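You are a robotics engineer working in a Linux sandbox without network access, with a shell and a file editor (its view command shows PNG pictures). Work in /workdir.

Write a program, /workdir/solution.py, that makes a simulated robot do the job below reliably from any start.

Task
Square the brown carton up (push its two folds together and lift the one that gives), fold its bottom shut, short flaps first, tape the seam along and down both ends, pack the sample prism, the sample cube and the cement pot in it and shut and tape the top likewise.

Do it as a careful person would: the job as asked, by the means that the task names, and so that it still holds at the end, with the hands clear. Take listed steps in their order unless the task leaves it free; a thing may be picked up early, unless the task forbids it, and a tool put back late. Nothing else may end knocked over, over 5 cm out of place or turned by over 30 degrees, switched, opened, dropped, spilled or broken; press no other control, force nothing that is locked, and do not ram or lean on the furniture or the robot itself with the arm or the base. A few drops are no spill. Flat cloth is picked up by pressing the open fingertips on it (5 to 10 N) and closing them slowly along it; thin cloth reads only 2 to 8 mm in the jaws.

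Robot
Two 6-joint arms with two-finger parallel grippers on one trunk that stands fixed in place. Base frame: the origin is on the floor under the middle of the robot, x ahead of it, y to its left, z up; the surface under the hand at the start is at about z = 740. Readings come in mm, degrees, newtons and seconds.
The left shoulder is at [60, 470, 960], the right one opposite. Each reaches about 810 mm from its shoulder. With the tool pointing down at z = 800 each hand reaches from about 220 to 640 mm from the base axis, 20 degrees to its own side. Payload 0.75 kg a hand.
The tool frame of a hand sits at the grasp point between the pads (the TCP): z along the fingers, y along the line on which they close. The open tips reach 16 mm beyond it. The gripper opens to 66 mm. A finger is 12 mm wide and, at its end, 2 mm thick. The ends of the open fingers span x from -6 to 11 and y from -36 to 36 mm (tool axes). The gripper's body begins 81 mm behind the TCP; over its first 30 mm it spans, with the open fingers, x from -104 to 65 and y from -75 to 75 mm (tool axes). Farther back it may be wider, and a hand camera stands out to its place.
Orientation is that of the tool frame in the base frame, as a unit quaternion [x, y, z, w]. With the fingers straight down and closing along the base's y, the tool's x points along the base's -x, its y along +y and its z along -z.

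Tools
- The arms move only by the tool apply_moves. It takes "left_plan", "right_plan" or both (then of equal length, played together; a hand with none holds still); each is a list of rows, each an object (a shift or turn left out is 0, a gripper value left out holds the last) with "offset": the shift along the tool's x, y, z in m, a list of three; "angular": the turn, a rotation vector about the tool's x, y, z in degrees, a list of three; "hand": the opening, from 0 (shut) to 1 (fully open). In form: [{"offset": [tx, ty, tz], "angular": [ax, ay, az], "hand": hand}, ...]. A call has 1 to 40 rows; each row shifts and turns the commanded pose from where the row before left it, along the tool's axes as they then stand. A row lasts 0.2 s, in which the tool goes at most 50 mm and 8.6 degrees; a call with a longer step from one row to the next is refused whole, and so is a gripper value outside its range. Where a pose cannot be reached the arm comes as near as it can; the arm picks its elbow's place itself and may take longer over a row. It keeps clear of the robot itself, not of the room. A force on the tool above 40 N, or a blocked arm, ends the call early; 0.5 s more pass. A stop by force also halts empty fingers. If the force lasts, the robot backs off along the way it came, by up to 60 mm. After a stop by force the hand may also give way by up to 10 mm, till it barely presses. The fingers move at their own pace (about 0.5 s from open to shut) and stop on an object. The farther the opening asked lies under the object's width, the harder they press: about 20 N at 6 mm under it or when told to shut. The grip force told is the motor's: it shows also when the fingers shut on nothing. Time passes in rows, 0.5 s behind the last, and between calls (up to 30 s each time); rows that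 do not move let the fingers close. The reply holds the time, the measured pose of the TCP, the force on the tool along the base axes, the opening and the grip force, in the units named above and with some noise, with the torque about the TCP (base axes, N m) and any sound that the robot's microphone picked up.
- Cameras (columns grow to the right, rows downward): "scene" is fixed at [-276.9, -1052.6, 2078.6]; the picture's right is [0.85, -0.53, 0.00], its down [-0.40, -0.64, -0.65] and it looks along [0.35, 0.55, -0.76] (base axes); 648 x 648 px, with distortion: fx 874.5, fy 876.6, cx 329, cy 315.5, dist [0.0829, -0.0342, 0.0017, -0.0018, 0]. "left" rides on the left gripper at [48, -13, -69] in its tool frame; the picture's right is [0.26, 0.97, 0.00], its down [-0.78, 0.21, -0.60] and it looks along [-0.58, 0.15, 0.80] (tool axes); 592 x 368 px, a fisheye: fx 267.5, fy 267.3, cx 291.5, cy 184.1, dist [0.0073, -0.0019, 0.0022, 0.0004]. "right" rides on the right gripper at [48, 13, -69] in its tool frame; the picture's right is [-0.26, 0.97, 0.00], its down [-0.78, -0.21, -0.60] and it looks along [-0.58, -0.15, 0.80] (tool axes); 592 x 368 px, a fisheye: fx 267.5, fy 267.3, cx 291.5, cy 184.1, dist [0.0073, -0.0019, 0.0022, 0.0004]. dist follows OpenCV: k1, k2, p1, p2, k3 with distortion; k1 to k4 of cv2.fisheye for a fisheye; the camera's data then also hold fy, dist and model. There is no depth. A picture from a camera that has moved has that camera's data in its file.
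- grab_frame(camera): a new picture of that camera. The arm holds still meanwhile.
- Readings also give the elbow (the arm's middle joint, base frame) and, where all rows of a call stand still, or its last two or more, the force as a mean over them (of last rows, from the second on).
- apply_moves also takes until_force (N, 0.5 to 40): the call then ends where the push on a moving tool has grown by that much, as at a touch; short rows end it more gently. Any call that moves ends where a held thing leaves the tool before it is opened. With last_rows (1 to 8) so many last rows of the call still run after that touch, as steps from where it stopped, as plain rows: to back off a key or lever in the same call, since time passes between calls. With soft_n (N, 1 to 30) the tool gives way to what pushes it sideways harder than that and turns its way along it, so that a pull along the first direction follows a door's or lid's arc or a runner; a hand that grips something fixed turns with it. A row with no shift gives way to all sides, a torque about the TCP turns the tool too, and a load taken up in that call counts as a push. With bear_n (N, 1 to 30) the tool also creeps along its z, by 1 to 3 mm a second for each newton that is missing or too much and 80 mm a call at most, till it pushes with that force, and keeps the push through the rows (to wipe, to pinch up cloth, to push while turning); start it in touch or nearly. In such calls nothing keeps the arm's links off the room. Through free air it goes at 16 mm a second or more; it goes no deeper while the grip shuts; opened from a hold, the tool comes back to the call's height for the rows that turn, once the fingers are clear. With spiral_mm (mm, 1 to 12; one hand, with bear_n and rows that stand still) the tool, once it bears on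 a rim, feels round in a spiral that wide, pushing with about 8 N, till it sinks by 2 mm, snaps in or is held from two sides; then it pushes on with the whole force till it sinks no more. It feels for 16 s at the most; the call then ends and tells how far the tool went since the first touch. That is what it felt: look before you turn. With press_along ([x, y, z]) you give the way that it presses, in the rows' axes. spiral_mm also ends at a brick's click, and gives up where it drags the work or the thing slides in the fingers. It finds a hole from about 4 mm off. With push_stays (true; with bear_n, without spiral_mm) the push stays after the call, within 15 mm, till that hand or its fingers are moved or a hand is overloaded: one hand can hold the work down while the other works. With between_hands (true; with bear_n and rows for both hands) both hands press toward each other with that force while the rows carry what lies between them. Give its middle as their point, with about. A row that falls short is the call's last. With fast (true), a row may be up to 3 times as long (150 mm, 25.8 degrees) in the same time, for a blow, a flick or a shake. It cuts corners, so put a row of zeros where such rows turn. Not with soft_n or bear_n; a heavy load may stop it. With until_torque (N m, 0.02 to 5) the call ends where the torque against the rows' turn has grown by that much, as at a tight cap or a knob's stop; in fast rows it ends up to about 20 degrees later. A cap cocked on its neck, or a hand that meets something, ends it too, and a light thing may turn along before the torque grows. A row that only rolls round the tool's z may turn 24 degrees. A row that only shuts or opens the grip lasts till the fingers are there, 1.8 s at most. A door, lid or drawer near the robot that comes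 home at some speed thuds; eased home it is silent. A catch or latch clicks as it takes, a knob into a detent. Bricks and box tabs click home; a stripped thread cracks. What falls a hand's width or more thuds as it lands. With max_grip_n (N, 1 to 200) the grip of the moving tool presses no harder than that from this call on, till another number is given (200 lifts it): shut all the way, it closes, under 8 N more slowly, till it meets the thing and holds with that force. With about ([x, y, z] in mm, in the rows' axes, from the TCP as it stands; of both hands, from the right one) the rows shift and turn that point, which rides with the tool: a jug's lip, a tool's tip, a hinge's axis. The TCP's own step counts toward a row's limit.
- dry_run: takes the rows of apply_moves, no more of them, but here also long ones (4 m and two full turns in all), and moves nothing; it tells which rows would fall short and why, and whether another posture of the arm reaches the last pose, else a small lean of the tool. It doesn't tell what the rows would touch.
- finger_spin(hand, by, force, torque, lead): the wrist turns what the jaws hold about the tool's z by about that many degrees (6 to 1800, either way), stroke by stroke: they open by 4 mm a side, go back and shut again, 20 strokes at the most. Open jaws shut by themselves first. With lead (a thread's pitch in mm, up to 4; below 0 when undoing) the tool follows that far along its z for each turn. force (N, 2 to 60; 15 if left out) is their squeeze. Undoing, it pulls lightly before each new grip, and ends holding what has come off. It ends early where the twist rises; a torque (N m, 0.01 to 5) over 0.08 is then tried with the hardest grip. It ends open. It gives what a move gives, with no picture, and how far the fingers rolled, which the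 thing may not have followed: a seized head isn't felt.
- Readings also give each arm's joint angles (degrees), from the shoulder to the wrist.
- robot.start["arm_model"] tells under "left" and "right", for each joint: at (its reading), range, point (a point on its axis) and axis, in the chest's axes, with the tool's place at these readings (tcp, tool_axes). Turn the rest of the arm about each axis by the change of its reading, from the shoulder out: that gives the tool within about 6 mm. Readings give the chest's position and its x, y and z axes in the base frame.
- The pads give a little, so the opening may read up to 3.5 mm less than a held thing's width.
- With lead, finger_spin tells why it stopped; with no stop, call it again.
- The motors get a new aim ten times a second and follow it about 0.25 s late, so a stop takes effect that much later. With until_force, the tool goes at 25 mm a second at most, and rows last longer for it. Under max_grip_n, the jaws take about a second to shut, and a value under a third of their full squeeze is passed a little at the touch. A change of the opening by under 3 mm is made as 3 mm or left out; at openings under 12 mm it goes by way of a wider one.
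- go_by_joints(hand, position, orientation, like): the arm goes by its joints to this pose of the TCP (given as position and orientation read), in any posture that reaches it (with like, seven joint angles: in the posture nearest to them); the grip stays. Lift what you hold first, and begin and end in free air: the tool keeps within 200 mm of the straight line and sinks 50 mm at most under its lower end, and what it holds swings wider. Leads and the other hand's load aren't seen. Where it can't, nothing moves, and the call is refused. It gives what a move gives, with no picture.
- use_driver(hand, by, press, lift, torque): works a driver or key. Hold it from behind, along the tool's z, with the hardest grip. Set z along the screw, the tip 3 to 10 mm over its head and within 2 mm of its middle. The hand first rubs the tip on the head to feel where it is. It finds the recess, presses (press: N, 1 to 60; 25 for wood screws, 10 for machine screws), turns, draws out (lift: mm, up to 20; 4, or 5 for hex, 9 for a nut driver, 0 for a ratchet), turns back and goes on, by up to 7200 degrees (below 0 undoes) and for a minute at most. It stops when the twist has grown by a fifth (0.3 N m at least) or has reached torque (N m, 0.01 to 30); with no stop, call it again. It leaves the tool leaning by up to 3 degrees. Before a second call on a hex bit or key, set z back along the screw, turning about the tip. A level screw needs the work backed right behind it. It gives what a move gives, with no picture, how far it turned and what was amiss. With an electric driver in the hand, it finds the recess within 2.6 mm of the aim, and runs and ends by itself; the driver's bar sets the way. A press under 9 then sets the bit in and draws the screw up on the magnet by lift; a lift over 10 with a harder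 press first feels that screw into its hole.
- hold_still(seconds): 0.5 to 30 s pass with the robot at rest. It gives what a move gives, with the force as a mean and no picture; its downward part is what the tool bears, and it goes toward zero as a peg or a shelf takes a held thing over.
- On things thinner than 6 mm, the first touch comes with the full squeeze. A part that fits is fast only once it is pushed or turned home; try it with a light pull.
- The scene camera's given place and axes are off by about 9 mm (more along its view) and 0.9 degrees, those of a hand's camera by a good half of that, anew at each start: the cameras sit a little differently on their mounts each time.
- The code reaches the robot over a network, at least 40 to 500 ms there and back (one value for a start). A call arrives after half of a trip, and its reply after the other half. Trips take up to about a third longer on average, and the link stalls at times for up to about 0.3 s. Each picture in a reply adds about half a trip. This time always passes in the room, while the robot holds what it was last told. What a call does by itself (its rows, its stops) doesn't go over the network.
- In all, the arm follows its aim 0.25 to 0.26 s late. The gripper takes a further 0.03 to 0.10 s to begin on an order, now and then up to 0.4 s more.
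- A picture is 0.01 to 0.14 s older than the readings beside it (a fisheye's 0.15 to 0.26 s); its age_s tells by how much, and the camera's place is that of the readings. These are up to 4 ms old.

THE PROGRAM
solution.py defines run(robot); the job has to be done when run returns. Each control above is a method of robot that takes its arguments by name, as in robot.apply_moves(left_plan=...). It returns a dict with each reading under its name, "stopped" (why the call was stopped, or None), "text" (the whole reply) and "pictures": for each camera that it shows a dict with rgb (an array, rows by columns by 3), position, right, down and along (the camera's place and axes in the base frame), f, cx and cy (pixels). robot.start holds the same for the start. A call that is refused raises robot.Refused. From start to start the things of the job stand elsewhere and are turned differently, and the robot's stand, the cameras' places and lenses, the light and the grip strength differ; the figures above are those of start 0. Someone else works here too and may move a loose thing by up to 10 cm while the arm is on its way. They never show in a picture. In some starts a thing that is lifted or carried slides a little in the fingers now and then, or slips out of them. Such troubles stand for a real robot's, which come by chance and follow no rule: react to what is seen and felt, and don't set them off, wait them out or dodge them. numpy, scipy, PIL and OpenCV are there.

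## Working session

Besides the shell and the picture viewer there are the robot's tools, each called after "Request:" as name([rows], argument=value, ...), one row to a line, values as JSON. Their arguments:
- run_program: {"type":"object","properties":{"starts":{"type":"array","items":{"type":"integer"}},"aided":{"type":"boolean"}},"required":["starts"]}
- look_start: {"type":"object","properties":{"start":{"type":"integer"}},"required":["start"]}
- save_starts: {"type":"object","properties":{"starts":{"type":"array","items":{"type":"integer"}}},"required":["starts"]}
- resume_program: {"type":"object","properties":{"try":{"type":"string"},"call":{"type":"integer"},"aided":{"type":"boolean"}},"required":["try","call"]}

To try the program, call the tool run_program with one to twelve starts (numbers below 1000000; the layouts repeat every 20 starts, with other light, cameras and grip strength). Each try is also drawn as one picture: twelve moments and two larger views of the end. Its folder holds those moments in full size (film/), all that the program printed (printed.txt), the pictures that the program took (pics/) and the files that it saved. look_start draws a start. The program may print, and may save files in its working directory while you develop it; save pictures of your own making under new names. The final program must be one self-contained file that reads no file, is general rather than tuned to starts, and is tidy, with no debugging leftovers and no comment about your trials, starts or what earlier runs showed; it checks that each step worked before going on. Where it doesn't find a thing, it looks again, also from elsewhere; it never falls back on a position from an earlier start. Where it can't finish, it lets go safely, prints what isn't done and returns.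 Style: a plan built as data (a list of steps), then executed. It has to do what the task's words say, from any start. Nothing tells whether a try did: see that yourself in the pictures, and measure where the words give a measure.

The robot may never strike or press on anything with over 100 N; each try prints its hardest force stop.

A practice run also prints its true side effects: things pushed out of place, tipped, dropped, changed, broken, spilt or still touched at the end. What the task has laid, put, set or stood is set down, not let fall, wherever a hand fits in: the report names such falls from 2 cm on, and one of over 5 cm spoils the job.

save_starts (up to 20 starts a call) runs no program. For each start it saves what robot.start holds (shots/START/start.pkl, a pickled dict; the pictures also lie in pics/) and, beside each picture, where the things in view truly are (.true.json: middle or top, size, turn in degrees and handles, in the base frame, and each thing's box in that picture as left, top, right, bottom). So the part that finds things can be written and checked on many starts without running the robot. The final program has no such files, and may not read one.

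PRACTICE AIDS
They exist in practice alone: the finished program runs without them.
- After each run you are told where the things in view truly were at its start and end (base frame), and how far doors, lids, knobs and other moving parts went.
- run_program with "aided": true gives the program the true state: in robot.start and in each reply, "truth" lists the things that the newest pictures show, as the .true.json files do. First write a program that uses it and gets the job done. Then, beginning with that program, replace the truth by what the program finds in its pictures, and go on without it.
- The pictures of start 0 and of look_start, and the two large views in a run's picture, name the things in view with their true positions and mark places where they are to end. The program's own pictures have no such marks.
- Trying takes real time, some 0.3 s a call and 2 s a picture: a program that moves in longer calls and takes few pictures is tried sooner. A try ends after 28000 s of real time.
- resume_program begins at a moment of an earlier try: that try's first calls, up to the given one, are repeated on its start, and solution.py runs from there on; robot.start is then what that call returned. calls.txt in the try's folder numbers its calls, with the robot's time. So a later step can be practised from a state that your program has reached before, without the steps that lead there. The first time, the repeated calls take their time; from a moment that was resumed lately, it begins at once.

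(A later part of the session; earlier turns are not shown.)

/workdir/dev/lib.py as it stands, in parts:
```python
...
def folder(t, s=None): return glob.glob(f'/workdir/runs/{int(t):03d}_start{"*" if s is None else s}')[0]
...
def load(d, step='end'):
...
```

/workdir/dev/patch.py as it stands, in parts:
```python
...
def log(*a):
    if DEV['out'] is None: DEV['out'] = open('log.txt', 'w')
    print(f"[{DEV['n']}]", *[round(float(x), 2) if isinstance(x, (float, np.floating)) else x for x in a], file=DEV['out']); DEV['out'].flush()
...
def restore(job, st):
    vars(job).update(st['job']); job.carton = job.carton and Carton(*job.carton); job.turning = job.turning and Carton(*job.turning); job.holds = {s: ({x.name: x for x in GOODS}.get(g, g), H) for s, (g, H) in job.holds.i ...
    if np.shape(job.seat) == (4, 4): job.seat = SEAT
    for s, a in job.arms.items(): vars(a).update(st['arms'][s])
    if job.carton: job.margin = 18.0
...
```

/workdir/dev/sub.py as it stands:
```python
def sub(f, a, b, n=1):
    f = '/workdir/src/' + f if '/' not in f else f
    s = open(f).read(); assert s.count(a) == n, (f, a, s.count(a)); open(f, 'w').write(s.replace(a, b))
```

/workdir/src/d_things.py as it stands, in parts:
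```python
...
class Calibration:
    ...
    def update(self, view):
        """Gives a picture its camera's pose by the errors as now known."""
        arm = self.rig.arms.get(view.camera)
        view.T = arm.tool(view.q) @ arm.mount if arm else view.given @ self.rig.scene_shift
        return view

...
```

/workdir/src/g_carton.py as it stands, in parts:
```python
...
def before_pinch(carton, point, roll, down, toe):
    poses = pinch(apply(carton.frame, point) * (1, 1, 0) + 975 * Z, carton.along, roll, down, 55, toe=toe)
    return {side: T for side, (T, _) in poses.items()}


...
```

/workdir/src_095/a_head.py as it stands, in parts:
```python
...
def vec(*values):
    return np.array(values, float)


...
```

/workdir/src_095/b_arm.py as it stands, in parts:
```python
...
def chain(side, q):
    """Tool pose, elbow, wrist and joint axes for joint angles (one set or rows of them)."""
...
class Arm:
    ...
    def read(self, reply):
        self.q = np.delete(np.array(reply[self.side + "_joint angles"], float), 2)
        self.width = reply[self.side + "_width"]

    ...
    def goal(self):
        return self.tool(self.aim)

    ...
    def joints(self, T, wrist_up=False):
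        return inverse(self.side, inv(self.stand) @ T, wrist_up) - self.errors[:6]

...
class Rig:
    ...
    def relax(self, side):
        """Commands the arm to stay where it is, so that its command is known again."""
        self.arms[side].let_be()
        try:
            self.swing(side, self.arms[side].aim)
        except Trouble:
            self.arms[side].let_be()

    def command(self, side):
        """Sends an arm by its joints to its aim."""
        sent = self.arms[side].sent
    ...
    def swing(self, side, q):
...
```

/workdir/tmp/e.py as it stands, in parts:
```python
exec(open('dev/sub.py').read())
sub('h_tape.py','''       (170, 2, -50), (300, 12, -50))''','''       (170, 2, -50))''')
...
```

Request:
resume_program(try="runs/106_start34", call=372, aided=true)

```text
start 34: the program ran to its end; ended at 821 s after 133 calls; force stops 0; side effects: none; picture: runs/107_start34/film.png
truly, at the start (base frame, mm): sample prism middle [536.0, 168.0, 760.0], turned -50.0 degrees; brown carton inside top [350.0, -165.0, 828.0], turned -90.0 degrees; sample cube middle [318.0, 72.0, 765.0], turned -53.0 degrees; cement pot middle [417.0, 162.0, 763.0], turned 175.0 degrees; brown carton left bottom flap middle [305.0, -130.0, 749.0], turned to 0.0 degrees (shut 90.0, open 0.0); brown carton front bottom flap middle [301.0, -165.0, 742.0], turned to 0.0 degrees (shut 90.0, open 0.0); brown carton left wall middle [400.0, -130.0, 749.0], turned to 2.0 degrees (shut 90.0, open 0.0); brown carton back bottom flap middle [301.0, -335.0, 752.0], turned to 0.0 degrees (shut 90.0, open 0.0); brown carton left top flap middle [495.0, -130.0, 749.0], turned to 0.0 degrees (shut 90.0, open 0.0); brown carton back wall middle [400.0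, -335.0, 752.0], turned to 178.0 degrees (shut 90.0, open 0.0); brown carton front top flap middle [499.0, -165.0, 742.0], turned to 0.0 degrees (shut 90.0, open 0.0); brown carton right bottom flap middle [305.0, -370.0, 745.0], turned to -0.0 degrees (shut 90.0, open 0.0); brown carton right wall middle [400.0, -370.0, 745.0], turned to 2.0 degrees (shut 90.0, open 0.0); brown carton back top flap middle [499.0, -335.0, 752.0], turned to 0.0 degrees (shut 90.0, open 0.0); brown carton right top flap middle [495.0, -370.0, 745.0], turned to -0.0 degrees (shut 90.0, open 0.0)
truly, at the end (base frame, mm): brown carton middle [223.0, -140.0, 881.0], turned -69.0 degrees; sample prism middle [505.0, 187.0, 760.0], turned -50.0 degrees; brown carton inside top [304.0, -110.0, 931.0], turned -69.0 degrees; sample cube middle [324.0, 280.0, 765.0], turned -36.0 degrees; cement pot middle [440.0, 136.0, 763.0], turned 154.0 degrees; brown carton right bottom flap middle [349.0, -273.0, 976.0], turned to 1.3 degrees (shut 90.0, open 0.0); brown carton right wall middle [349.0, -274.0, 881.0], turned to 55.6 degrees (shut 90.0, open 0.0); brown carton back bottom flap middle [392.0, -179.0, 980.0], turned to -1.1 degrees (shut 90.0, open 0.0); brown carton front bottom flap middle [222.0, -141.0, 980.0], turned to -1.3 degrees (shut 90.0, open 0.0); brown carton back wall middle [391.0, -179.0, 881.0], turned to 124.4 degrees (shut 90.0, open 0.0); brown carton right top flap middle [349.0, -274.0, 787.0], turned to -0.4 degrees (shut 90.0, open 0.0); blue tape gun middle [414.0, -606.0, 769.0], turned 10.0 degrees
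truly, parts that move: brown carton left bottom flap turns from 90 (shut) to 0 (open) degrees: 0 at the start, 0 to 9.4 on the way, 1.4 at the end; brown carton front bottom flap turns from 90 (shut) to 0 (open) degrees: 0 at the start, -2.1 to 0.1 on the way, -1.3 at the end; brown carton left wall turns from 90 (shut) to 0 (open) degrees: 2 at the start, 2 to 133.9 on the way, 55.6 at the end; brown carton back bottom flap turns from 90 (shut) to 0 (open) degrees: 0 at the start, -1.4 to 0 on the way, -1.1 at the end; brown carton left top flap turns from 90 (shut) to 0 (open) degrees: 0 at the start, 0 to 0 on the way, 0 at the end; brown carton back wall turns from 90 (shut) to 0 (open) degrees: 178 at the start, 46.1 to 178 on the way, 124.4 at the end; brown carton front top flap turns from 90 (shut) to 0 (open) degrees: 0 at the start, -6.8 to 0.6 on the way, -0.8 at the end; brown carton right bottom flap turns from 90 (shut) to 0 (open) degrees: -0 at the start, -0 to 8.5 on the way, 1.3 at the end
centre bottom: go_by_joints was refused: it found no way there; nothing moved
centre bottom: go_by_joints was refused: it found no way there; nothing moved
centre bottom: go_by_joints was refused: it found no way there; nothing moved
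centre bottom: go_by_joints was refused: it found no way there; nothing moved
centre bottom: go_by_joints was refused: it found no way there; nothing moved
not done: calibrate; survey; make room; open; square; stand; centre bottom; shut bottom; take gun; tape bottom; gun back; check bottom; turn upright; centre top; pack prism; pack cube; pack pot; shut top; take gun again; tape top; gun back again; check top; hands clear
```

```bash
cd /workdir && grep -v "raised\|  hold\|(130" runs/107_start34/log.txt | awk '{ if ($0 ~ /carton bottom/) { if (match($0, /, 0\.[5-9][0-9]?\)/)) print } else print }' | W=230 dev/c | head -22; grep -B3 -A1 "refused" runs/107_start34/log.txt | head -0; grep -n -i "go_by_joints" runs/107_start34/calls.txt | sed -n '8,14p' | cut -c1-260
```

```text
[373] let go False [-65.3 0.9 46.9]
[388] carton bottom up [307.6 -155.5] -69.3 shear 56.1 [1 1 -1 2] (18,lr,261,0.8) | true [223,-140,881] yaw -69 55.6 -1 1 -1 1
[388] carton bottom up [307.6 -155.5] -69.3 shear 56.1 [1 1 -1 2] (18,lr,261,0.8) | true [223,-140,881] yaw -69 55.6 -1 1 -1 1
[388] ===== centre bottom clock 623 cpu 12
[388] toe 12
[390] refused go_by_joints it found no way there; nothing moved
[393] refused go_by_joints it found no way there; nothing moved
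[393] refused go_by_joints it found no way there; nothing moved
[393] refused go_by_joints it found no way there; nothing moved
[393] TROUBLE go_by_joints was refused: it found no way there; nothing moved
[393] ===== centre bottom clock 642 cpu 12
[394] let go False [-180.1 -0.7 99.4]
[409] carton bottom up [307 -155.8] -69.1 shear 56 [-1 6 -2 2] (18,lr,290,0.8) | true [223,-140,881] yaw -69 55.6 -1 1 -1 1
[409] carton bottom up [307.0 -155.8] -69.1 shear 56.0 [-1 6 -2 1] (18,lr,290,0.9) | true [223,-140,881] yaw -69 55.6 -1 1 -1 1
[409] carton bottom up [307.0 -155.8] -69.2 shear 55.9 [-2 24 -2 22] (18,lr,287,0.8) | true [223,-140,881] yaw -69 55.6 -1 1 -1 1
[409] carton bottom up [307.0 -155.8] -69.2 shear 56.0 [-2 43 -2 45] (18,lr,291,0.8) | true [223,-140,881] yaw -69 55.6 -1 1 -1 1
[409] carton bottom up [307.0 -155.7] -69.2 shear 56.0 [-2 65 -2 65] (18,lr,286,0.8) | true [223,-140,881] yaw -69 55.6 -1 1 -1 1
[409] carton bottom up [307.0 -155.7] -69.2 shear 56.0 [-2 85 -2 85] (18,lr,286,0.8) | true [223,-140,881] yaw -69 55.6 -1 1 -1 1
[409] carton bottom up [306.9 -155.9] -69.1 shear 55.7 [-2 88 50 88] (18,lr,244,0.6) | true [223,-140,881] yaw -69 55.6 -1 1 -1 1
[409] carton bottom up [307.1 -156.1] -69.0 shear 55.7 [22 90 17 90] (18,lr,226,0.6) | true [223,-140,881] yaw -69 55.6 -1 1 -1 1
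[409] carton bottom up [307.1 -156.0] -69.1 shear 55.9 [45 90 44 90] (18,lr,215,0.6) | true [223,-140,881] yaw -69 55.6 -1 1 -1 1
[409] carton bottom up [307.1 -156.0] -69.1 shear 55.9 [68 90 68 90] (18,lr,217,0.5) | true [223,-140,881] yaw -69 55.6 -1 1 -1 1
9:9 11.0 s go_by_joints
12:12 13.8 s go_by_joints
13:13 15.4 s go_by_joints
14:14 16.8 s go_by_joints
17:17 19.4 s go_by_joints
18:18 23.3 s go_by_joints
19:19 24.6 s go_by_joints
```

```bash
cd /workdir && grep -c "refused go_by" runs/10[26]*/log.txt runs/09[23]*/log.txt | grep -v ":0" | sed 's/runs.//;s/.log.txt//' | tr '\n' ' '; grep -B4 -A3 "refused go_by" runs/106_start31/log.txt | W=150 dev/c | head -14; cat > tmp/t.py <<'E'
exec(open('dev/lib.py').read())
D=pickle.load(open(folder(107,34)+'/dev.pkl','rb'))
job,_=load(folder(107,34),'centre bottom')
for k in (0,1):
    restore(job,pickle.loads(D['states'][k][2]))
    print({s:np.round(a.aim) for s,a in job.arms.items()})
for s,T in before_pinch(job.carton,28*Z,0,0,12).items():
    q=job.arms[s].joints(T,True); print(s,np.round(q),np.round(T[:3,3]),np.round(chain(s,q)[1]),np.round(chain(s,q)[2]))
E
python3 tmp/t.py
```

```text
102_start23:6 102_start25:3 102_start28:3 102_start32:6 102_start39:4 106_start20:3 106_start22:6 106_start25:3 106_start27:3 106_start31:3 106_start32:4 092_start0:3 092_start2:6 092_start7:3 092_start8:3 093_start14:1 093_start19:3 [756] carton upright [332.0 -79.0] -90.0 shear 92 [1 0 0 -1] (18,l,102,0.9) | true [417,-71,797] yaw -89 87.8 0 0 0 0
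[768] seen cement pot [328.0 -31.0] -119.7 None | true [328,-31,770] yaw -42 tilt 0
[768] shown 49 0.9 0.3 0.2
[768] ===== shut top clock 1218 cpu 178
[773] refused go_by_joints it found no way there; nothing moved
[774] refused go_by_joints it found no way there; nothing moved
[774] refused go_by_joints it found no way there; nothing moved
[774] TROUBLE go_by_joints was refused: it found no way there; nothing moved
[774] ===== centre top clock 1227 cpu 178
[775] let go False [-178.7 -43.4 136.3]
{'left': array([40., 24., 59., 41., 89., 30.]), 'right': array([ 27.,  -9.,  89.,   7.,  95., -76.])}
{'left': array([ 78.,  14., 134.,  18., -61., -12.]), 'right': array([ 27., -31.,  89.,   7.,  95., -76.])}
left [ 78.  14. 134.  18. -61. -12.] [236.  25. 978.] [  87.  340. 1236.] [120. 187. 980.]
right [  -9.   23.  120. -111. -100.   36.] [ 373. -339.  978.] [ 229. -497. 1214.] [ 407. -525.  974.]
```

```bash
cd /workdir && python3 - <<'E'
exec(open('dev/sub.py').read())
sub('src/b_arm.py','''        except Trouble:
            vars(arm).update(before)
            raise
''','''        except Trouble:
            log('   from', side, np.round(before['aim']), 'to', np.round(q), np.round(arm.goal[:3, 3]))  #dev
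            vars(arm).update(before)
            raise
''')
E
cat > dev/x63 <<'E'

def probe(job):
    arm = job.right; start = arm.aim.copy(); goal = vec(-9, 23, 120, -111, -100, 36)
    log('start', start)
    for t in (1/3, .28, .22, .16, .1, .4, .5, .6, .67):
        q = start + t * (goal - start)
        try:
            job.swing('right', q); log('ok', t, np.round(q), np.round(arm.q), np.round(arm.goal[:3, 3])); job.swing('right', start)
        except Trouble as e: log('no', t, e)
    q = start + (goal - start) / 3
    for j in range(6):
        p = q.copy(); p[j] = start[j]
        try:
            job.swing('right', p); log('ok', j, np.round(p)); job.swing('right', start)
        except Trouble as e: log('no', j, e)
PLAN = [s._replace(action=probe) if s.name == 'centre bottom' else s for s in PLAN]
E
dev/build extra x63 from 107:34 "centre bottom#1" until "shut bottom"; wc -l runs/107_start34/calls.txt; sed -n '386,396p' runs/107_start34/calls.txt
```

```text
runs/107_start34 call 393 centre bottom
485 runs/107_start34/calls.txt
386 622.2 s grab_frame
387 623.4 s hold_still
388 623.5 s grab_frame
389 636.1 s go_by_joints
390 637.9 s go_by_joints
391 639.8 s go_by_joints
392 641.2 s go_by_joints
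393 642.5 s go_by_joints
394 645.5 s hold_still
395 646.6 s apply_moves
396 649.2 s apply_moves
```

```bash
cd /workdir; ls; cat dev/x63; cat src/b_arm.py
```

```text
dev
pics
runs
shots
solution.py
src
src_083
src_095
start0
tmp

def probe(job):
    arm = job.right; start = arm.aim.copy(); goal = vec(-9, 23, 120, -111, -100, 36)
    log('start', start)
    for t in (1/3, .28, .22, .16, .1, .4, .5, .6, .67):
        q = start + t * (goal - start)
        try:
            job.swing('right', q); log('ok', t, np.round(q), np.round(arm.q), np.round(arm.goal[:3, 3])); job.swing('right', start)
        except Trouble as e: log('no', t, e)
    q = start + (goal - start) / 3
    for j in range(6):
        p = q.copy(); p[j] = start[j]
        try:
            job.swing('right', p); log('ok', j, np.round(p)); job.swing('right', start)
        except Trouble as e: log('no', j, e)
PLAN = [s._replace(action=probe) if s.name == 'centre bottom' else s for s in PLAN]
# ---------------------------------------------------------------------------------------- arms

SIDES = ("left", "right")
SIGN = {"left": -1, "right": 1}
UPPER_ARM, UPPER_BEND, FOREARM, HAND = 305.9, 11.25, 300.0, 199.7
REACH = 594.0                                           # of the wrist, from the shoulder
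LIMITS = np.array([[-175, 175], [-104, 70], [2, 178], [-175, 175], [-105, 126], [-175, 175]], float)
HOME = vec(0, -20, 90, 0, 100, 0)
STIFFNESS = np.radians([60, 240, 200, 60, 125, 22])     # N m a degree
SAG = vec(0, 0.18, 0.11, 0.68, 0.26, 2.0)               # degrees a N m of the arm's own weight
FRICTION = vec(0.12, 0.12, 0.15, 0.13, 0.14, 0.18)      # degrees
LOADED_FRICTION = vec(0, 0.097, 0.056, 0, 0.25, 0)      # degrees a N m
# Spread of an arm's errors: six joint zeros, its stand's pose, its camera's pose.
ERROR_SPREAD = vec(2, 2, 2, 5, 2, 2, 4, 4, 4, 0.5, 0.5, 0.5, 6, 4, 6, 0.5, 0.5, 0.5)
FINGERTIP = vec(2.5, 0, 16)
# Balls (x, y, z, radius) that cover a finger, from its pad outward, and the rest of the hand.
FINGER_BALLS = np.array([(3, 2, 12, 7), (4, 5, 1, 9), (7, 9, -12, 12), (10, 14, -29, 16), (12, 22, -52, 21),
                         (-7, 8, -27, 13), (-12, 13, -50, 19)], float)
HAND_BALLS = np.array([(0, 52, -102, 25), (0, -52, -102, 25), (0, 0, -108, 32), (-80, 0, -102, 28),
                       (-45, 0, -125, 26), (48, 0, -88, 24), (0, 0, -152, 38), (0, 0, -200, 38)], float)
PLATFORM_FRONT, PLATFORM_TOP = 172.0, 848.0             # of the slab that the arms stand on
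PLATFORM = (pose((PLATFORM_FRONT - 290, 0, PLATFORM_TOP - 130)), vec(300, 640, 140))
TABLE_TOP = (pose((500, 0, TABLE - 200)), vec(1000, 1500, 200))


def shoulder(side):
    return vec(60, -470 * SIGN[side], 960)


def chain(side, q):
    """Tool pose, elbow, wrist and joint axes for joint angles (one set or rows of them)."""
    s = SIGN[side]
    waist = spin(2, s * q[..., 0])
    fore = waist @ spin(1, q[..., 1] + q[..., 2])
    rolled = fore @ spin(2, s * q[..., 3])
    tool = rolled @ spin(1, q[..., 4]) @ spin(2, s * q[..., 5])
    elbow = shoulder(side) + UPPER_ARM * (waist @ spin(1, q[..., 1] + UPPER_BEND))[..., 2]
    wrist = elbow + FOREARM * fore[..., 2]
    axes = [s * waist[..., 2], waist[..., 1], waist[..., 1], s * fore[..., 2], rolled[..., 1], s * tool[..., 2]]
    return pose(wrist + HAND * tool[..., 2], tool), elbow, wrist, np.stack(axes, -2)


def forward(side, q):
    return chain(side, q)[0]


def inverse(side, T, wrist_up):
    """Joint angles for tool poses, with the wrist bent down or up; NaN where out of reach."""
    s, k = SIGN[side], -1 if wrist_up else 1
    w = T[..., :3, 3] - HAND * T[..., :3, 2] - shoulder(side)
    d = np.where((norm(w) > 60) & (norm(w) < UPPER_ARM + FOREARM - 1), norm(w), np.nan)
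    waist, line = atand(w[..., 1], w[..., 0]), atand(norm(w[..., :2]), w[..., 2])
    upper = line - np.degrees(np.arccos((UPPER_ARM ** 2 + d * d - FOREARM ** 2) / (2 * UPPER_ARM * d)))
    fore = line + np.degrees(np.arccos((FOREARM ** 2 + d * d - UPPER_ARM ** 2) / (2 * FOREARM * d)))
    M = np.swapaxes(spin(2, waist) @ spin(1, fore), -1, -2) @ T[..., :3, :3]
    return np.stack([s * waist, upper - UPPER_BEND, fore - upper + UPPER_BEND,
                     s * atand(k * M[..., 1, 2], k * M[..., 0, 2]),
                     k * np.degrees(np.arccos(np.clip(M[..., 2, 2], -1, 1))),
                     s * atand(k * M[..., 2, 1], -k * M[..., 2, 0])], -1)


def joint_margin(q):
    return np.nan_to_num(np.minimum(q - LIMITS[:, 0], LIMITS[:, 1] - q), nan=-1).min(-1)


def easy(q):
    """Whether postures are clear of the joints' ends and of the straight wrist."""
    return (joint_margin(q) > 3) & (np.abs(q[..., 4]) > 15)


def pointing(place, toward, down, roll=0, at=FINGERTIP):
    """The tool pose that points along a heading, dips by `down` and has its point `at` on `place`."""
    z = unit(toward) * cosd(down) - Z * sind(down)
    y = unit(np.cross(Z, toward))
    R = np.column_stack([np.cross(y, z), y, z]) @ spin(2, roll)
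    return pose(place - R @ at, R)


class Arm:
    """One arm: its measured errors, how it sags and yields, and what it was last told."""

    def __init__(self, side, reply):
        self.side = side
        self.set_errors(np.zeros(18))
        self.read(reply)
        self.contact = FINGERTIP                        # where pushes act, in the tool frame
        self.load = (0.0, NONE)                         # a held thing's weight and centre
        self.cargo = np.zeros((0, 4))                   # balls that cover a held thing
        self.let_be()

    def set_errors(self, errors):
        self.errors = errors
        self.stand = pose(shoulder(self.side)) @ small(errors[6:12]) @ pose(-shoulder(self.side))
        s = SIGN[self.side]
        along = unit((-0.577, -0.1535 * s, 0.802))
        down = unit(np.cross(along, (-0.257 * s, 0.966, 0)))
        self.mount = small(errors[12:]) @ pose((48, 12.7 * s, -70), np.column_stack([np.cross(down, along), down, along]))

    def read(self, reply):
        self.q = np.delete(np.array(reply[self.side + "_joint angles"], float), 2)
        self.width = reply[self.side + "_width"]

    def let_be(self):
        """Takes the joints as they stand for the aim."""
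        self.aim, self.push, self.way = self.q.copy(), NONE, np.zeros(6)
        self.sent = self.unrubbed = self.aim + self.lead(self.aim, NONE, self.way)

    def tool(self, q=None):
        """The true tool pose at joint readings (the present ones if none are given)."""
        return self.stand @ forward(self.side, (self.q if q is None else q) + self.errors[:6])

    @property
    def goal(self):
        return self.tool(self.aim)

    @property
    def tip(self):
        return apply(self.tool(), self.contact)

    def joints(self, T, wrist_up=False):
        return inverse(self.side, inv(self.stand) @ T, wrist_up) - self.errors[:6]

    def nearest_joints(self, T, near):
        both = near + wrap(np.array([self.joints(T, up) for up in (False, True)]) - near)
        q = both[np.argmin(np.abs(both - near).sum(1))]
        if joint_margin(q) < 0.5 or np.abs(q - near).max() > 35:
            raise Trouble(f"the {self.side} arm cannot reach {np.round(T[:3, 3])}")
        return q

    def stretch(self, T):
        return norm(T[:3, 3] - HAND * T[:3, 2] - apply(self.stand, shoulder(self.side)))

    def within_reach(self, pose_at, lean=0):
        """pose_at(angle) for the least angle, from `lean` on, that brings the wrist within reach."""
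        for angle in np.arange(lean, lean + 60, 0.5):
            if self.stretch(pose_at(angle)) < REACH:
                return pose_at(angle)
        raise Trouble(f"the {self.side} arm cannot reach that far")

    def lead(self, q, push, way):
        """How far the command must lie beyond joint angles q to hold them and to push as asked."""
        T, elbow, wrist, axes = chain(self.side, q)
        pivots = np.array([shoulder(self.side)] * 2 + [elbow] + [wrist] * 3)

        def lever(point):
            return np.cross(axes, point - pivots) / 1000

        weight = -7.55 * lever(apply(T, (-10, 0, -112)))[:, 2] - 7.36 * lever((elbow + wrist) / 2)[:, 2] * (np.arange(6) < 3)
        torque = lever(apply(T, self.contact)) @ push + lever(apply(T, self.load[1]))[:, 2] * self.load[0]
        return torque / STIFFNESS - weight * SAG + 0.85 * way * (FRICTION + LOADED_FRICTION * np.abs(weight - torque))

    def set_aim(self, q, push=NONE):
        unrubbed = q + self.lead(q, push, 0)
        self.way = np.clip(self.way + np.clip((unrubbed - self.unrubbed) / 0.3, -0.7, 0.7), -1, 1)
        self.aim, self.push, self.unrubbed, self.sent = q, push, unrubbed, q + self.lead(q, push, self.way)

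    def row(self, q, push, opening):
        """Advances the aim and gives the row of apply_moves that does so."""
        before = forward(self.side, self.sent)
        self.set_aim(q, push)
        step = inv(before) @ forward(self.side, self.sent)
        row = {"offset": (step[:3, 3] / 1000).tolist(), "angular": rotvec(step).tolist()}
        return row if opening is None else dict(row, hand=float(opening))

    def compliance(self, direction):
        """Millimetres that the contact point yields for each newton along a direction."""
        give = self.lead(self.aim, direction, 0) - self.lead(self.aim, NONE, 0)
        return (apply(self.tool(self.aim + give), self.contact) - apply(self.goal, self.contact)) @ direction

    def finger_balls(self):
        half = FINGER_BALLS + (0, self.width / 2, 0, 0)
        return np.vstack([half, half * (1, -1, 1, 1)])

    def balls(self, q, cargo=True):
        """Centres and radii of balls that cover fingers, hand, held thing and forearm at joints q."""
        local = np.vstack([self.finger_balls()] + [self.cargo] * cargo + [HAND_BALLS])
        T, elbow, wrist, _ = chain(self.side, q + self.errors[:6])
        forearm = np.stack([wrist + t * (elbow - wrist) for t in (0.2, 0.4, 0.6, 0.8, 1)], -2)
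        centres = np.concatenate([apply(T, local[:, :3]), forearm], -2)
        return apply(self.stand, centres), np.r_[local[:, 3], [36] * 5]

    def bulk(self, cargo):
        """Balls (x, y, z, radius) that cover the whole arm as it stands, the fingers first."""
        _, elbow, wrist, _ = chain(self.side, self.q + self.errors[:6])
        centres = np.vstack([np.linspace(shoulder(self.side), elbow, 7), np.linspace(elbow, wrist, 7)[1:3]])
        upper = np.column_stack([apply(self.stand, centres), (65, 60, 55, 55, 55, 65, 65, 55, 45)])
        return np.vstack([np.column_stack(self.balls(self.q, cargo)), upper])


class Rig:
    """Moves both arms, takes pictures and keeps free travel clear of the known things."""

    def __init__(self, robot):
        self.robot = robot
        self.arms = {side: Arm(side, robot.start) for side in SIDES}
        self.scene_shift = np.eye(4)
        self.gains = {}
        self.heard = []
        self.margin = 45.0                              # the room that travel keeps; less once the arms' errors are known

    def obstacles(self):
        """Boxes to keep clear of, by name: each a pose and half sizes."""
        return {"platform": PLATFORM, "table": TABLE_TOP}

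    def call(self, control, **arguments):
        try:
            reply = getattr(self.robot, control)(**arguments)
        except self.robot.Refused as refusal:
            log('refused', control, refusal)  #dev
            raise Trouble(f"{control} was refused: {refusal}") from refusal
        record(self, control, reply)  #dev
        if "left_width" in reply:
            for arm in self.arms.values():
                arm.read(reply)
        self.heard += str(reply.get("heard") or "").replace(",", " ").split()
        return reply

    def play(self, paths, openings=None, **options):
        """Runs rows of (joint angles, push) for one arm or both."""
        count = max(map(len, paths.values()))
        for first in range(0, count, 40):
            plans = {side + "_plan": [self.arms[side].row(*path[min(i, len(path) - 1)], (openings or {}).get(side))
                                      for i in range(first, min(count, first + 40))] for side, path in paths.items()}
            try:
                reply = self.call("apply_moves", **plans, **options)
                fault = reply["stopped"] or next((f"{key}: {reply[key]}" for key in reply if "out of reach" in key), None)
            except Trouble as refusal:
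                fault = str(refusal)
            if fault:
                for side in paths:
                    self.relax(side)
                self.renew_pushes()
                raise Trouble(fault.split(";")[0])

    def relax(self, side):
        """Commands the arm to stay where it is, so that its command is known again."""
        self.arms[side].let_be()
        try:
            self.swing(side, self.arms[side].aim)
        except Trouble:
            self.arms[side].let_be()

    def command(self, side):
        """Sends an arm by its joints to its aim."""
        sent = self.arms[side].sent
        T = forward(side, sent)
        return self.call("go_by_joints", hand=side, position=T[:3, 3].tolist(), like=np.insert(sent, 2, 0).tolist(),
                         orientation=Rotation.from_matrix(T[:3, :3]).as_quat().tolist())

    def renew_pushes(self):
        """A stop of one arm also ends the other's push; this brings it back."""
        for side, arm in self.arms.items():
            if arm.push.any():
                log('  renew', side, arm.tip, arm.push, DEV['last'][side + '_force'])  #dev
                with suppress(Trouble):
                    self.command(side)
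                log('  renewed', side, arm.tip, DEV['last'][side + '_force'])  #dev

    def swing(self, side, q):
        arm = self.arms[side]
        before = dict(vars(arm))
        arm.set_aim(q)
        try:
            reply = self.command(side)
        except Trouble:
            log('   from', side, np.round(before['aim']), 'to', np.round(q), np.round(arm.goal[:3, 3]))  #dev
            vars(arm).update(before)
            raise
        if reply["stopped"] or np.abs(arm.q - q).max() > 12:
            arm.let_be()
            self.renew_pushes()
            raise Trouble(reply["stopped"] or f"the {side} arm took another posture")

    def move(self, speed=25, turn=5, rest=1, opening=None, **targets):
        """Straight moves through waypoints, each a pose or (pose, push); speeds are for one row."""
        legs = {side: [w if isinstance(w, tuple) else (w, NONE) for w in (way if isinstance(way, list) else [way])]
                for side, way in targets.items()}
        paths = {side: [(self.arms[side].aim, self.arms[side].push)] for side in legs}
        for k in range(max(map(len, legs.values()))):
            starts = {side: (self.arms[side].tool(path[-1][0]), path[-1][1]) for side, path in paths.items()}
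            ends = {side: way[min(k, len(way) - 1)] for side, way in legs.items()}
            rows = 1
            for side in legs:
                distance, angle = gap(starts[side][0], ends[side][0])
                strain = norm(ends[side][1] - starts[side][1])
                rows = max(rows, int(np.ceil(max((distance + strain) / speed, (distance + 7 * strain) / 36, angle / turn))))
            for side, path in paths.items():
                (A, f), (B, g) = starts[side], ends[side]
                for t in np.arange(1, rows + 1) / rows:
                    path.append((self.arms[side].nearest_joints(blend(A, B, t), path[-1][0]), f + t * (g - f)))
        self.play({side: path[1:] + path[-1:] * rest for side, path in paths.items()}, dict.fromkeys(legs, opening))

    def shift(self, side, *steps, speed=20):
        """Moves a hand by one shift after another."""
        T = self.arms[side].goal
        self.move(speed=speed, **{side: [shifted(T, by) for by in np.cumsum(steps, 0)]})

    def settle(self, side, T, push=NONE, axes=(1, 1, 1)):
        """Brings a hand in free air onto a pose by its readings; gives the trim that this took."""
        trim = NONE
        for _ in range(4):
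            self.move(speed=8, rest=2, **{side: (shifted(T, trim), push)})
            miss = (T[:3, 3] - self.arms[side].tool()[:3, 3]) * axes
            if norm(miss) < 0.8 or norm(miss) > 12:
                break
            trim = trim + 0.8 * miss
        return trim

    def feel(self, side, T, push=NONE):
        """Lowers a hand in small steps onto what it should meet at pose T; gives by how much higher it meets it."""
        arm, lags = self.arms[side], []
        for above in range(10, -11, -2):
            self.move(speed=12, rest=2, **{side: (shifted(T, above * Z), push)})
            lags.append(arm.tool()[2, 3] - arm.goal[2, 3])
            if lags[-1] - min(lags) > 3:
                break
        log('  feel', side, np.round(lags, 1), arm.tool()[2, 3] - T[2, 3])  #dev
        return arm.tool()[2, 3] - T[2, 3]

    def grip(self, side, opening, force=200):
        arm = self.arms[side]
        self.play({side: [(arm.aim, arm.push)] * (6 if force < 200 else 3)}, {side: opening}, max_grip_n=force)
        return arm.width

    def rooms(self, side, q, ignore=()):
        """The distances of the arm at joints q (rows of them) from the other arm and from each obstacle."""
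        centres, radii = self.arms[side].balls(q)
        other = self.arms[SIDES[side == "left"]]
        there, sizes = other.balls(other.q)
        rooms = [(norm(centres[..., None, :] - there) - sizes).min(-1) - 10]
        rooms += [box_distance(*box, centres) for name, box in self.obstacles().items() if name not in ignore]
        return np.nan_to_num(np.stack(rooms, -1) - radii[:, None], nan=-1e3).min(-2)

    def clearance(self, side, q, ignore=()):
        return self.rooms(side, q, ignore).min(-1)

    def route(self, side, q):
        """Joint waypoints to q that keep clear of everything, the plainest first."""
        start = self.arms[side].aim
        need = np.minimum(self.margin, self.rooms(side, np.array([start, q])).min(0) - 3)

        def raised(p, by):
            return np.maximum(p - (0, by, 0, 0, 0, 0), LIMITS[:, 0] + 5)

        lifts = (15, 30, 45)
        options = [[]] + [[raised(p, by)] for by in lifts for p in (start, q)]
        options += [[raised(start, by), raised(q, by)] for by in lifts]
        options += [[raised(start, a), HOME, raised(q, b)] for a in (0, 30) for b in (0, 30)]
        rated = []
        for vias in options:
            stops = [start] + vias + [q]
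            rooms = self.rooms(side, np.vstack([np.linspace(a, b, 30) for a, b in zip(stops, stops[1:])])).min(0)
            if (rooms >= need).all():
                yield stops[1:]
            rated.append(((rooms - np.minimum(0, need - 12)).min(), stops[1:]))
        room, stops = max(rated, key=lambda r: r[0])
        if room > 0:
            yield stops

    def travel(self, side, goal, wrist_up=False):
        """Takes an arm through free air to joint angles or to a tool pose."""
        arm = self.arms[side]
        q = arm.joints(goal, wrist_up) if goal.ndim == 2 else goal
        if joint_margin(q) < 0.5:
            raise Trouble(f"the {side} arm cannot reach {np.round(goal[:3, 3]) if goal.ndim == 2 else 'that posture'}")
        fault = Trouble(f"no free way for the {side} arm")
        for attempt in range(3):
            stops = next(itertools.islice(self.route(side, q), attempt, None), None)
            if stops is None:
                break
            try:
                for stop in stops:
                    (self.carry if len(arm.cargo) else self.stride)(side, stop)
                return
            except Trouble as trouble:
                fault = trouble
                if len(arm.cargo):
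                    break
        raise fault

    def stride(self, side, q):
        start = self.arms[side].aim
        parts = int(np.ceil((np.abs(q - start) / vec(50, 40, 40, 100, 70, 180)).max() + 1e-6))
        for stop in np.linspace(start, q, parts + 1)[1:]:
            self.swing(side, stop)

    def carry(self, side, q):
        """Like stride, but in slow rows, for a hand that holds something."""
        start = self.arms[side].aim
        poses = forward(side, np.linspace(start, q, 21))
        distance, angle = gap(poses[:-1], poses[1:])
        rows = int(np.ceil(max(distance.max() * 20 / 25, angle.max() * 20 / 5, np.abs(q - start).max() / 8, 1)))
        self.play({side: [(p, NONE) for p in np.linspace(start, q, rows + 1)[1:]] + [(q, NONE)]})

    def go_home(self, *sides):
        for side in sides or SIDES:
            self.travel(side, HOME)

    def look(self, camera, cargo=True):
        """A new picture, with the camera's true pose and the parts of the robot that may hide things."""
        if camera in SIDES:
            self.call("hold_still", seconds=0.5)
        view = View(self.call("grab_frame", camera=camera)["pictures"][camera])
        hiding = [arm.bulk(cargo) for arm in self.arms.values()]
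        if camera in SIDES:
            arm = self.arms[camera]
            view.q, view.T = arm.q, arm.tool() @ arm.mount
            hiding[SIDES.index(camera)] = hiding[SIDES.index(camera)][:2 * len(FINGER_BALLS) + len(arm.cargo) * cargo]
        else:
            view.given, view.T = view.T, view.T @ self.scene_shift
        view.camera, view.hiding = camera, np.vstack(hiding)
        if camera not in self.gains:
            self.gains[camera] = view.table_gains()
        view.gains = self.gains[camera]
        keep_view(self, view)  #dev
        return view

    def viewpoints(self, side, target, places, room=30):
        """Joint angles, and for each its place's number, that put the hand's camera at places, facing a target."""
        arm = self.arms[side]
        along = unit(target - places)
        right = unit(np.cross(along, Z + 0.01 * X))
        R = np.stack([right, np.cross(along, right), along], -1)[:, None] @ spin(2, np.arange(0, 360, 20)) @ spin(0, -14)
        tools = pose(places[:, None], R).reshape(-1, 4, 4) @ inv(arm.mount)
        q = np.vstack([arm.joints(tools, up) for up in (False, True)])
        index = np.tile(np.repeat(np.arange(len(places)), R.shape[1]), 2)
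        fine = easy(q) & (joint_margin(q) > 8) & (q[:, 1] > -62) & (q[:, 2] > 58) & (q[:, 2] < 148)
        q, index = q[fine], index[fine]
        fine = self.clearance(side, q) > room
        return q[fine], index[fine]

    def face(self, side, target, wish):
        """Turns a hand's camera to a target, from the free place nearest to the one wished."""
        places = wish + grid(span(120, 60), span(120, 60), (-30, 0, 40, 90))
        q, index = self.viewpoints(side, target, places)
        cost = norm(places[index] - wish) + np.abs(q - self.arms[side].aim) @ vec(0.3, 0.3, 0.3, 0.5, 0.5, 0.2)
        for k in np.argsort(cost)[:3]:
            try:
                return self.travel(side, q[k])
            except Trouble:
                if len(self.arms[side].cargo):
                    raise
        raise Trouble(f"the {side} hand finds no place to look from")

    def look_at(self, side, target, wish):
        self.face(side, target, wish)
        return self.look(side)
```

Request:
resume_program(try="runs/107_start34", call=393, aided=true)

```text
start 34: the program ran to its end; ended at 702 s after 29 calls; force stops 0; side effects: none; picture: runs/108_start34/film.png
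truly, at the start (base frame, mm): sample prism middle [536.0, 168.0, 760.0], turned -50.0 degrees; brown carton inside top [350.0, -165.0, 828.0], turned -90.0 degrees; sample cube middle [318.0, 72.0, 765.0], turned -53.0 degrees; cement pot middle [417.0, 162.0, 763.0], turned 175.0 degrees; brown carton left bottom flap middle [305.0, -130.0, 749.0], turned to 0.0 degrees (shut 90.0, open 0.0); brown carton front bottom flap middle [301.0, -165.0, 742.0], turned to 0.0 degrees (shut 90.0, open 0.0); brown carton left wall middle [400.0, -130.0, 749.0], turned to 2.0 degrees (shut 90.0, open 0.0); brown carton back bottom flap middle [301.0, -335.0, 752.0], turned to 0.0 degrees (shut 90.0, open 0.0); brown carton left top flap middle [495.0, -130.0, 749.0], turned to 0.0 degrees (shut 90.0, open 0.0); brown carton back wall middle [400.0, -335.0, 752.0], turned to 178.0 degrees (shut 90.0, open 0.0); brown carton front top flap middle [499.0, -165.0, 742.0], turned to 0.0 degrees (shut 90.0, open 0.0); brown carton right bottom flap middle [305.0, -370.0, 745.0], turned to -0.0 degrees (shut 90.0, open 0.0); brown carton right wall middle [400.0, -370.0, 745.0], turned to 2.0 degrees (shut 90.0, open 0.0); brown carton back top flap middle [499.0, -335.0, 752.0], turned to 0.0 degrees (shut 90.0, open 0.0); brown carton right top flap middle [495.0, -370.0, 745.0], turned to -0.0 degrees (shut 90.0, open 0.0)
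truly, at the end (base frame, mm): brown carton middle [223.0, -140.0, 881.0], turned -69.0 degrees; sample prism middle [505.0, 187.0, 760.0], turned -50.0 degrees; brown carton inside top [304.0, -110.0, 931.0], turned -69.0 degrees; brown carton left bottom flap middle [265.0, -47.0, 976.0], turned to 1.4 degrees (shut 90.0, open 0.0); brown carton left wall middle [265.0, -46.0, 881.0], turned to 55.6 degrees (shut 90.0, open 0.0); brown carton front bottom flap middle [222.0, -141.0, 980.0], turned to -1.3 degrees (shut 90.0, open 0.0); brown carton left top flap middle [265.0, -46.0, 787.0], turned to 0.0 degrees (shut 90.0, open 0.0); brown carton back bottom flap middle [392.0, -179.0, 980.0], turned to -1.1 degrees (shut 90.0, open 0.0); brown carton front top flap middle [222.0, -141.0, 783.0], turned to -0.8 degrees (shut 90.0, open 0.0); brown carton back wall middle [391.0, -179.0, 881.0], turned to 124.4 degrees (shut 90.0, open 0.0); brown carton right bottom flap middle [349.0, -273.0, 976.0], turned to 1.3 degrees (shut 90.0, open 0.0); brown carton back top flap middle [391.0, -180.0, 783.0], turned to 1.2 degrees (shut 90.0, open 0.0); brown carton right wall middle [349.0, -274.0, 881.0], turned to 55.6 degrees (shut 90.0, open 0.0); brown carton right top flap middle [349.0, -274.0, 787.0], turned to -0.4 degrees (shut 90.0, open 0.0)
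truly, parts that move: brown carton left bottom flap turns from 90 (shut) to 0 (open) degrees: 0 at the start, 0 to 3.4 on the way, 1.4 at the end; brown carton front bottom flap turns from 90 (shut) to 0 (open) degrees: 0 at the start, -2.1 to 0 on the way, -1.3 at the end; brown carton left wall turns from 90 (shut) to 0 (open) degrees: 2 at the start, 2 to 55.6 on the way, 55.6 at the end; brown carton back bottom flap turns from 90 (shut) to 0 (open) degrees: 0 at the start, -1.3 to 0 on the way, -1.1 at the end; brown carton left top flap turns from 90 (shut) to 0 (open) degrees: 0 at the start, 0 to 0 on the way, 0 at the end; brown carton back wall turns from 90 (shut) to 0 (open) degrees: 178 at the start, 124.4 to 178 on the way, 124.4 at the end; brown carton front top flap turns from 90 (shut) to 0 (open) degrees: 0 at the start, -6.8 to 0 on the way, -0.8 at the end; brown carton right bottom flap turns from 90 (shut) to 0 (open) degrees: -0 at the start, -0 to 1.9 on the way, 1.3 at the end
```

```bash
cd /workdir; cut -c1-220 runs/108_start34/log.txt | tail -40; grep -n -i "refus" -r runs/106_start*/log.txt | cut -c1-200 | awk -F: '{print $4,$5,$6}' | sort | uniq -c | sort -rn | head
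```

```text
[393] ===== centre bottom clock 0 cpu 1
[393] start [ 26.75 -31.5   89.18   6.7   95.21 -76.1 ]
[394] ok 0.33 [ 15. -13.  99. -33.  30. -39.] [ 15. -14.  99. -32.  30. -39.] [ 522. -408. 1217.]
[396] ok 0.28 [ 17. -16.  98. -26.  41. -45.] [ 17. -17.  97. -26.  41. -45.] [ 493. -401. 1219.]
[398] ok 0.22 [ 19. -20.  96. -19.  52. -51.] [ 19. -20.  96. -19.  52. -52.] [ 454. -388. 1221.]
[400] ok 0.16 [ 21. -23.  94. -12.  64. -58.] [ 21. -23.  94. -12.  64. -58.] [ 408. -371. 1223.]
[402] ok 0.1 [ 23. -26.  92.  -5.  76. -65.] [ 23. -27.  92.  -5.  76. -65.] [ 356. -354. 1227.]
[404] ok 0.4 [ 12. -10. 102. -40.  17. -31.] [ 13. -10. 101. -41.  17. -31.] [ 552. -409. 1211.]
[406] ok 0.5 [  9.  -4. 105. -52.  -2. -20.] [  9.  -5. 104. -48.  -2. -24.] [ 581. -395. 1188.]
[408] ok 0.6 [  5.   1. 108. -64. -22.  -9.] [  5.   0. 107. -63. -22. -10.] [ 587. -369. 1146.]
[410] ok 0.67 [  3.   5. 110. -72. -36.  -1.] [  3.   4. 109. -72. -36.  -1.] [ 576. -350. 1108.]
[412] ok 0 [ 27. -13.  99. -33.  30. -39.]
[414] ok 1 [ 15. -31.  99. -33.  30. -39.]
[415] refused go_by_joints it found no way there; nothing moved
[415]    from right [ 27. -31.  89.   7.  95. -76.] to [ 15. -13.  89. -33.  30. -39.] [ 524. -408. 1304.]
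[415] no 2 go_by_joints was refused: it found no way there; nothing moved
[416] ok 3 [ 15. -13.  99.   7.  30. -39.]
[418] ok 4 [ 15. -13.  99. -33.  95. -39.]
[420] ok 5 [ 15. -13.  99. -33.  30. -76.]
[421] ===== shut bottom clock 702 cpu 1
[421] end clock 702 cpu 1
     22   
      1  it found no way there; nothing moved  
```

```bash
cd /workdir; grep -n -A1 "refused go_by" runs/107_start34/log.txt | cut -c1-200 | head -40; grep -c "refused go_by" runs/106_start*/log.txt; grep -B3 -A3 "refused go_by" runs/106_start31/log.txt | cut -c1-200 | head -60
```

```text
18:[390] refused go_by_joints it found no way there; nothing moved
19:[393] refused go_by_joints it found no way there; nothing moved
20:[393] refused go_by_joints it found no way there; nothing moved
21:[393] refused go_by_joints it found no way there; nothing moved
22-[393] TROUBLE go_by_joints was refused: it found no way there; nothing moved
--
40:[411] refused go_by_joints it found no way there; nothing moved
41:[414] refused go_by_joints it found no way there; nothing moved
42:[414] refused go_by_joints it found no way there; nothing moved
43:[414] refused go_by_joints it found no way there; nothing moved
44-[414] TROUBLE go_by_joints was refused: it found no way there; nothing moved
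--
62:[432] refused go_by_joints it found no way there; nothing moved
63:[435] refused go_by_joints it found no way there; nothing moved
64:[435] refused go_by_joints it found no way there; nothing moved
65:[435] refused go_by_joints it found no way there; nothing moved
66-[435] TROUBLE go_by_joints was refused: it found no way there; nothing moved
--
84:[453] refused go_by_joints it found no way there; nothing moved
85:[456] refused go_by_joints it found no way there; nothing moved
86:[456] refused go_by_joints it found no way there; nothing moved
87:[456] refused go_by_joints it found no way there; nothing moved
88-[456] TROUBLE go_by_joints was refused: it found no way there; nothing moved
--
106:[474] refused go_by_joints it found no way there; nothing moved
107:[477] refused go_by_joints it found no way there; nothing moved
108:[477] refused go_by_joints it found no way there; nothing moved
109:[477] refused go_by_joints it found no way there; nothing moved
110-[477] TROUBLE go_by_joints was refused: it found no way there; nothing moved
runs/106_start20/log.txt:3
runs/106_start21/log.txt:0
runs/106_start22/log.txt:6
runs/106_start25/log.txt:3
runs/106_start27/log.txt:3
runs/106_start30/log.txt:0
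runs/106_start31/log.txt:3
runs/106_start32/log.txt:4
runs/106_start33/log.txt:0
runs/106_start34/log.txt:0
runs/106_start35/log.txt:0
runs/106_start36/log.txt:0
[768]   seen cement pot [328.06 -31.06] -119.79 None | true cent [328.0, -31.0, 770.0] yaw -42.0 tilt 0
[768]    shown 49 0.98 0.3 0.25
[768] ===== shut top clock 1218 cpu 178
[773] refused go_by_joints it found no way there; nothing moved
[774] refused go_by_joints it found no way there; nothing moved
[774] refused go_by_joints it found no way there; nothing moved
[774] TROUBLE go_by_joints was refused: it found no way there; nothing moved
[774] ===== centre top clock 1227 cpu 178
[775]   let go False [-178.76  -43.43  136.39]
```

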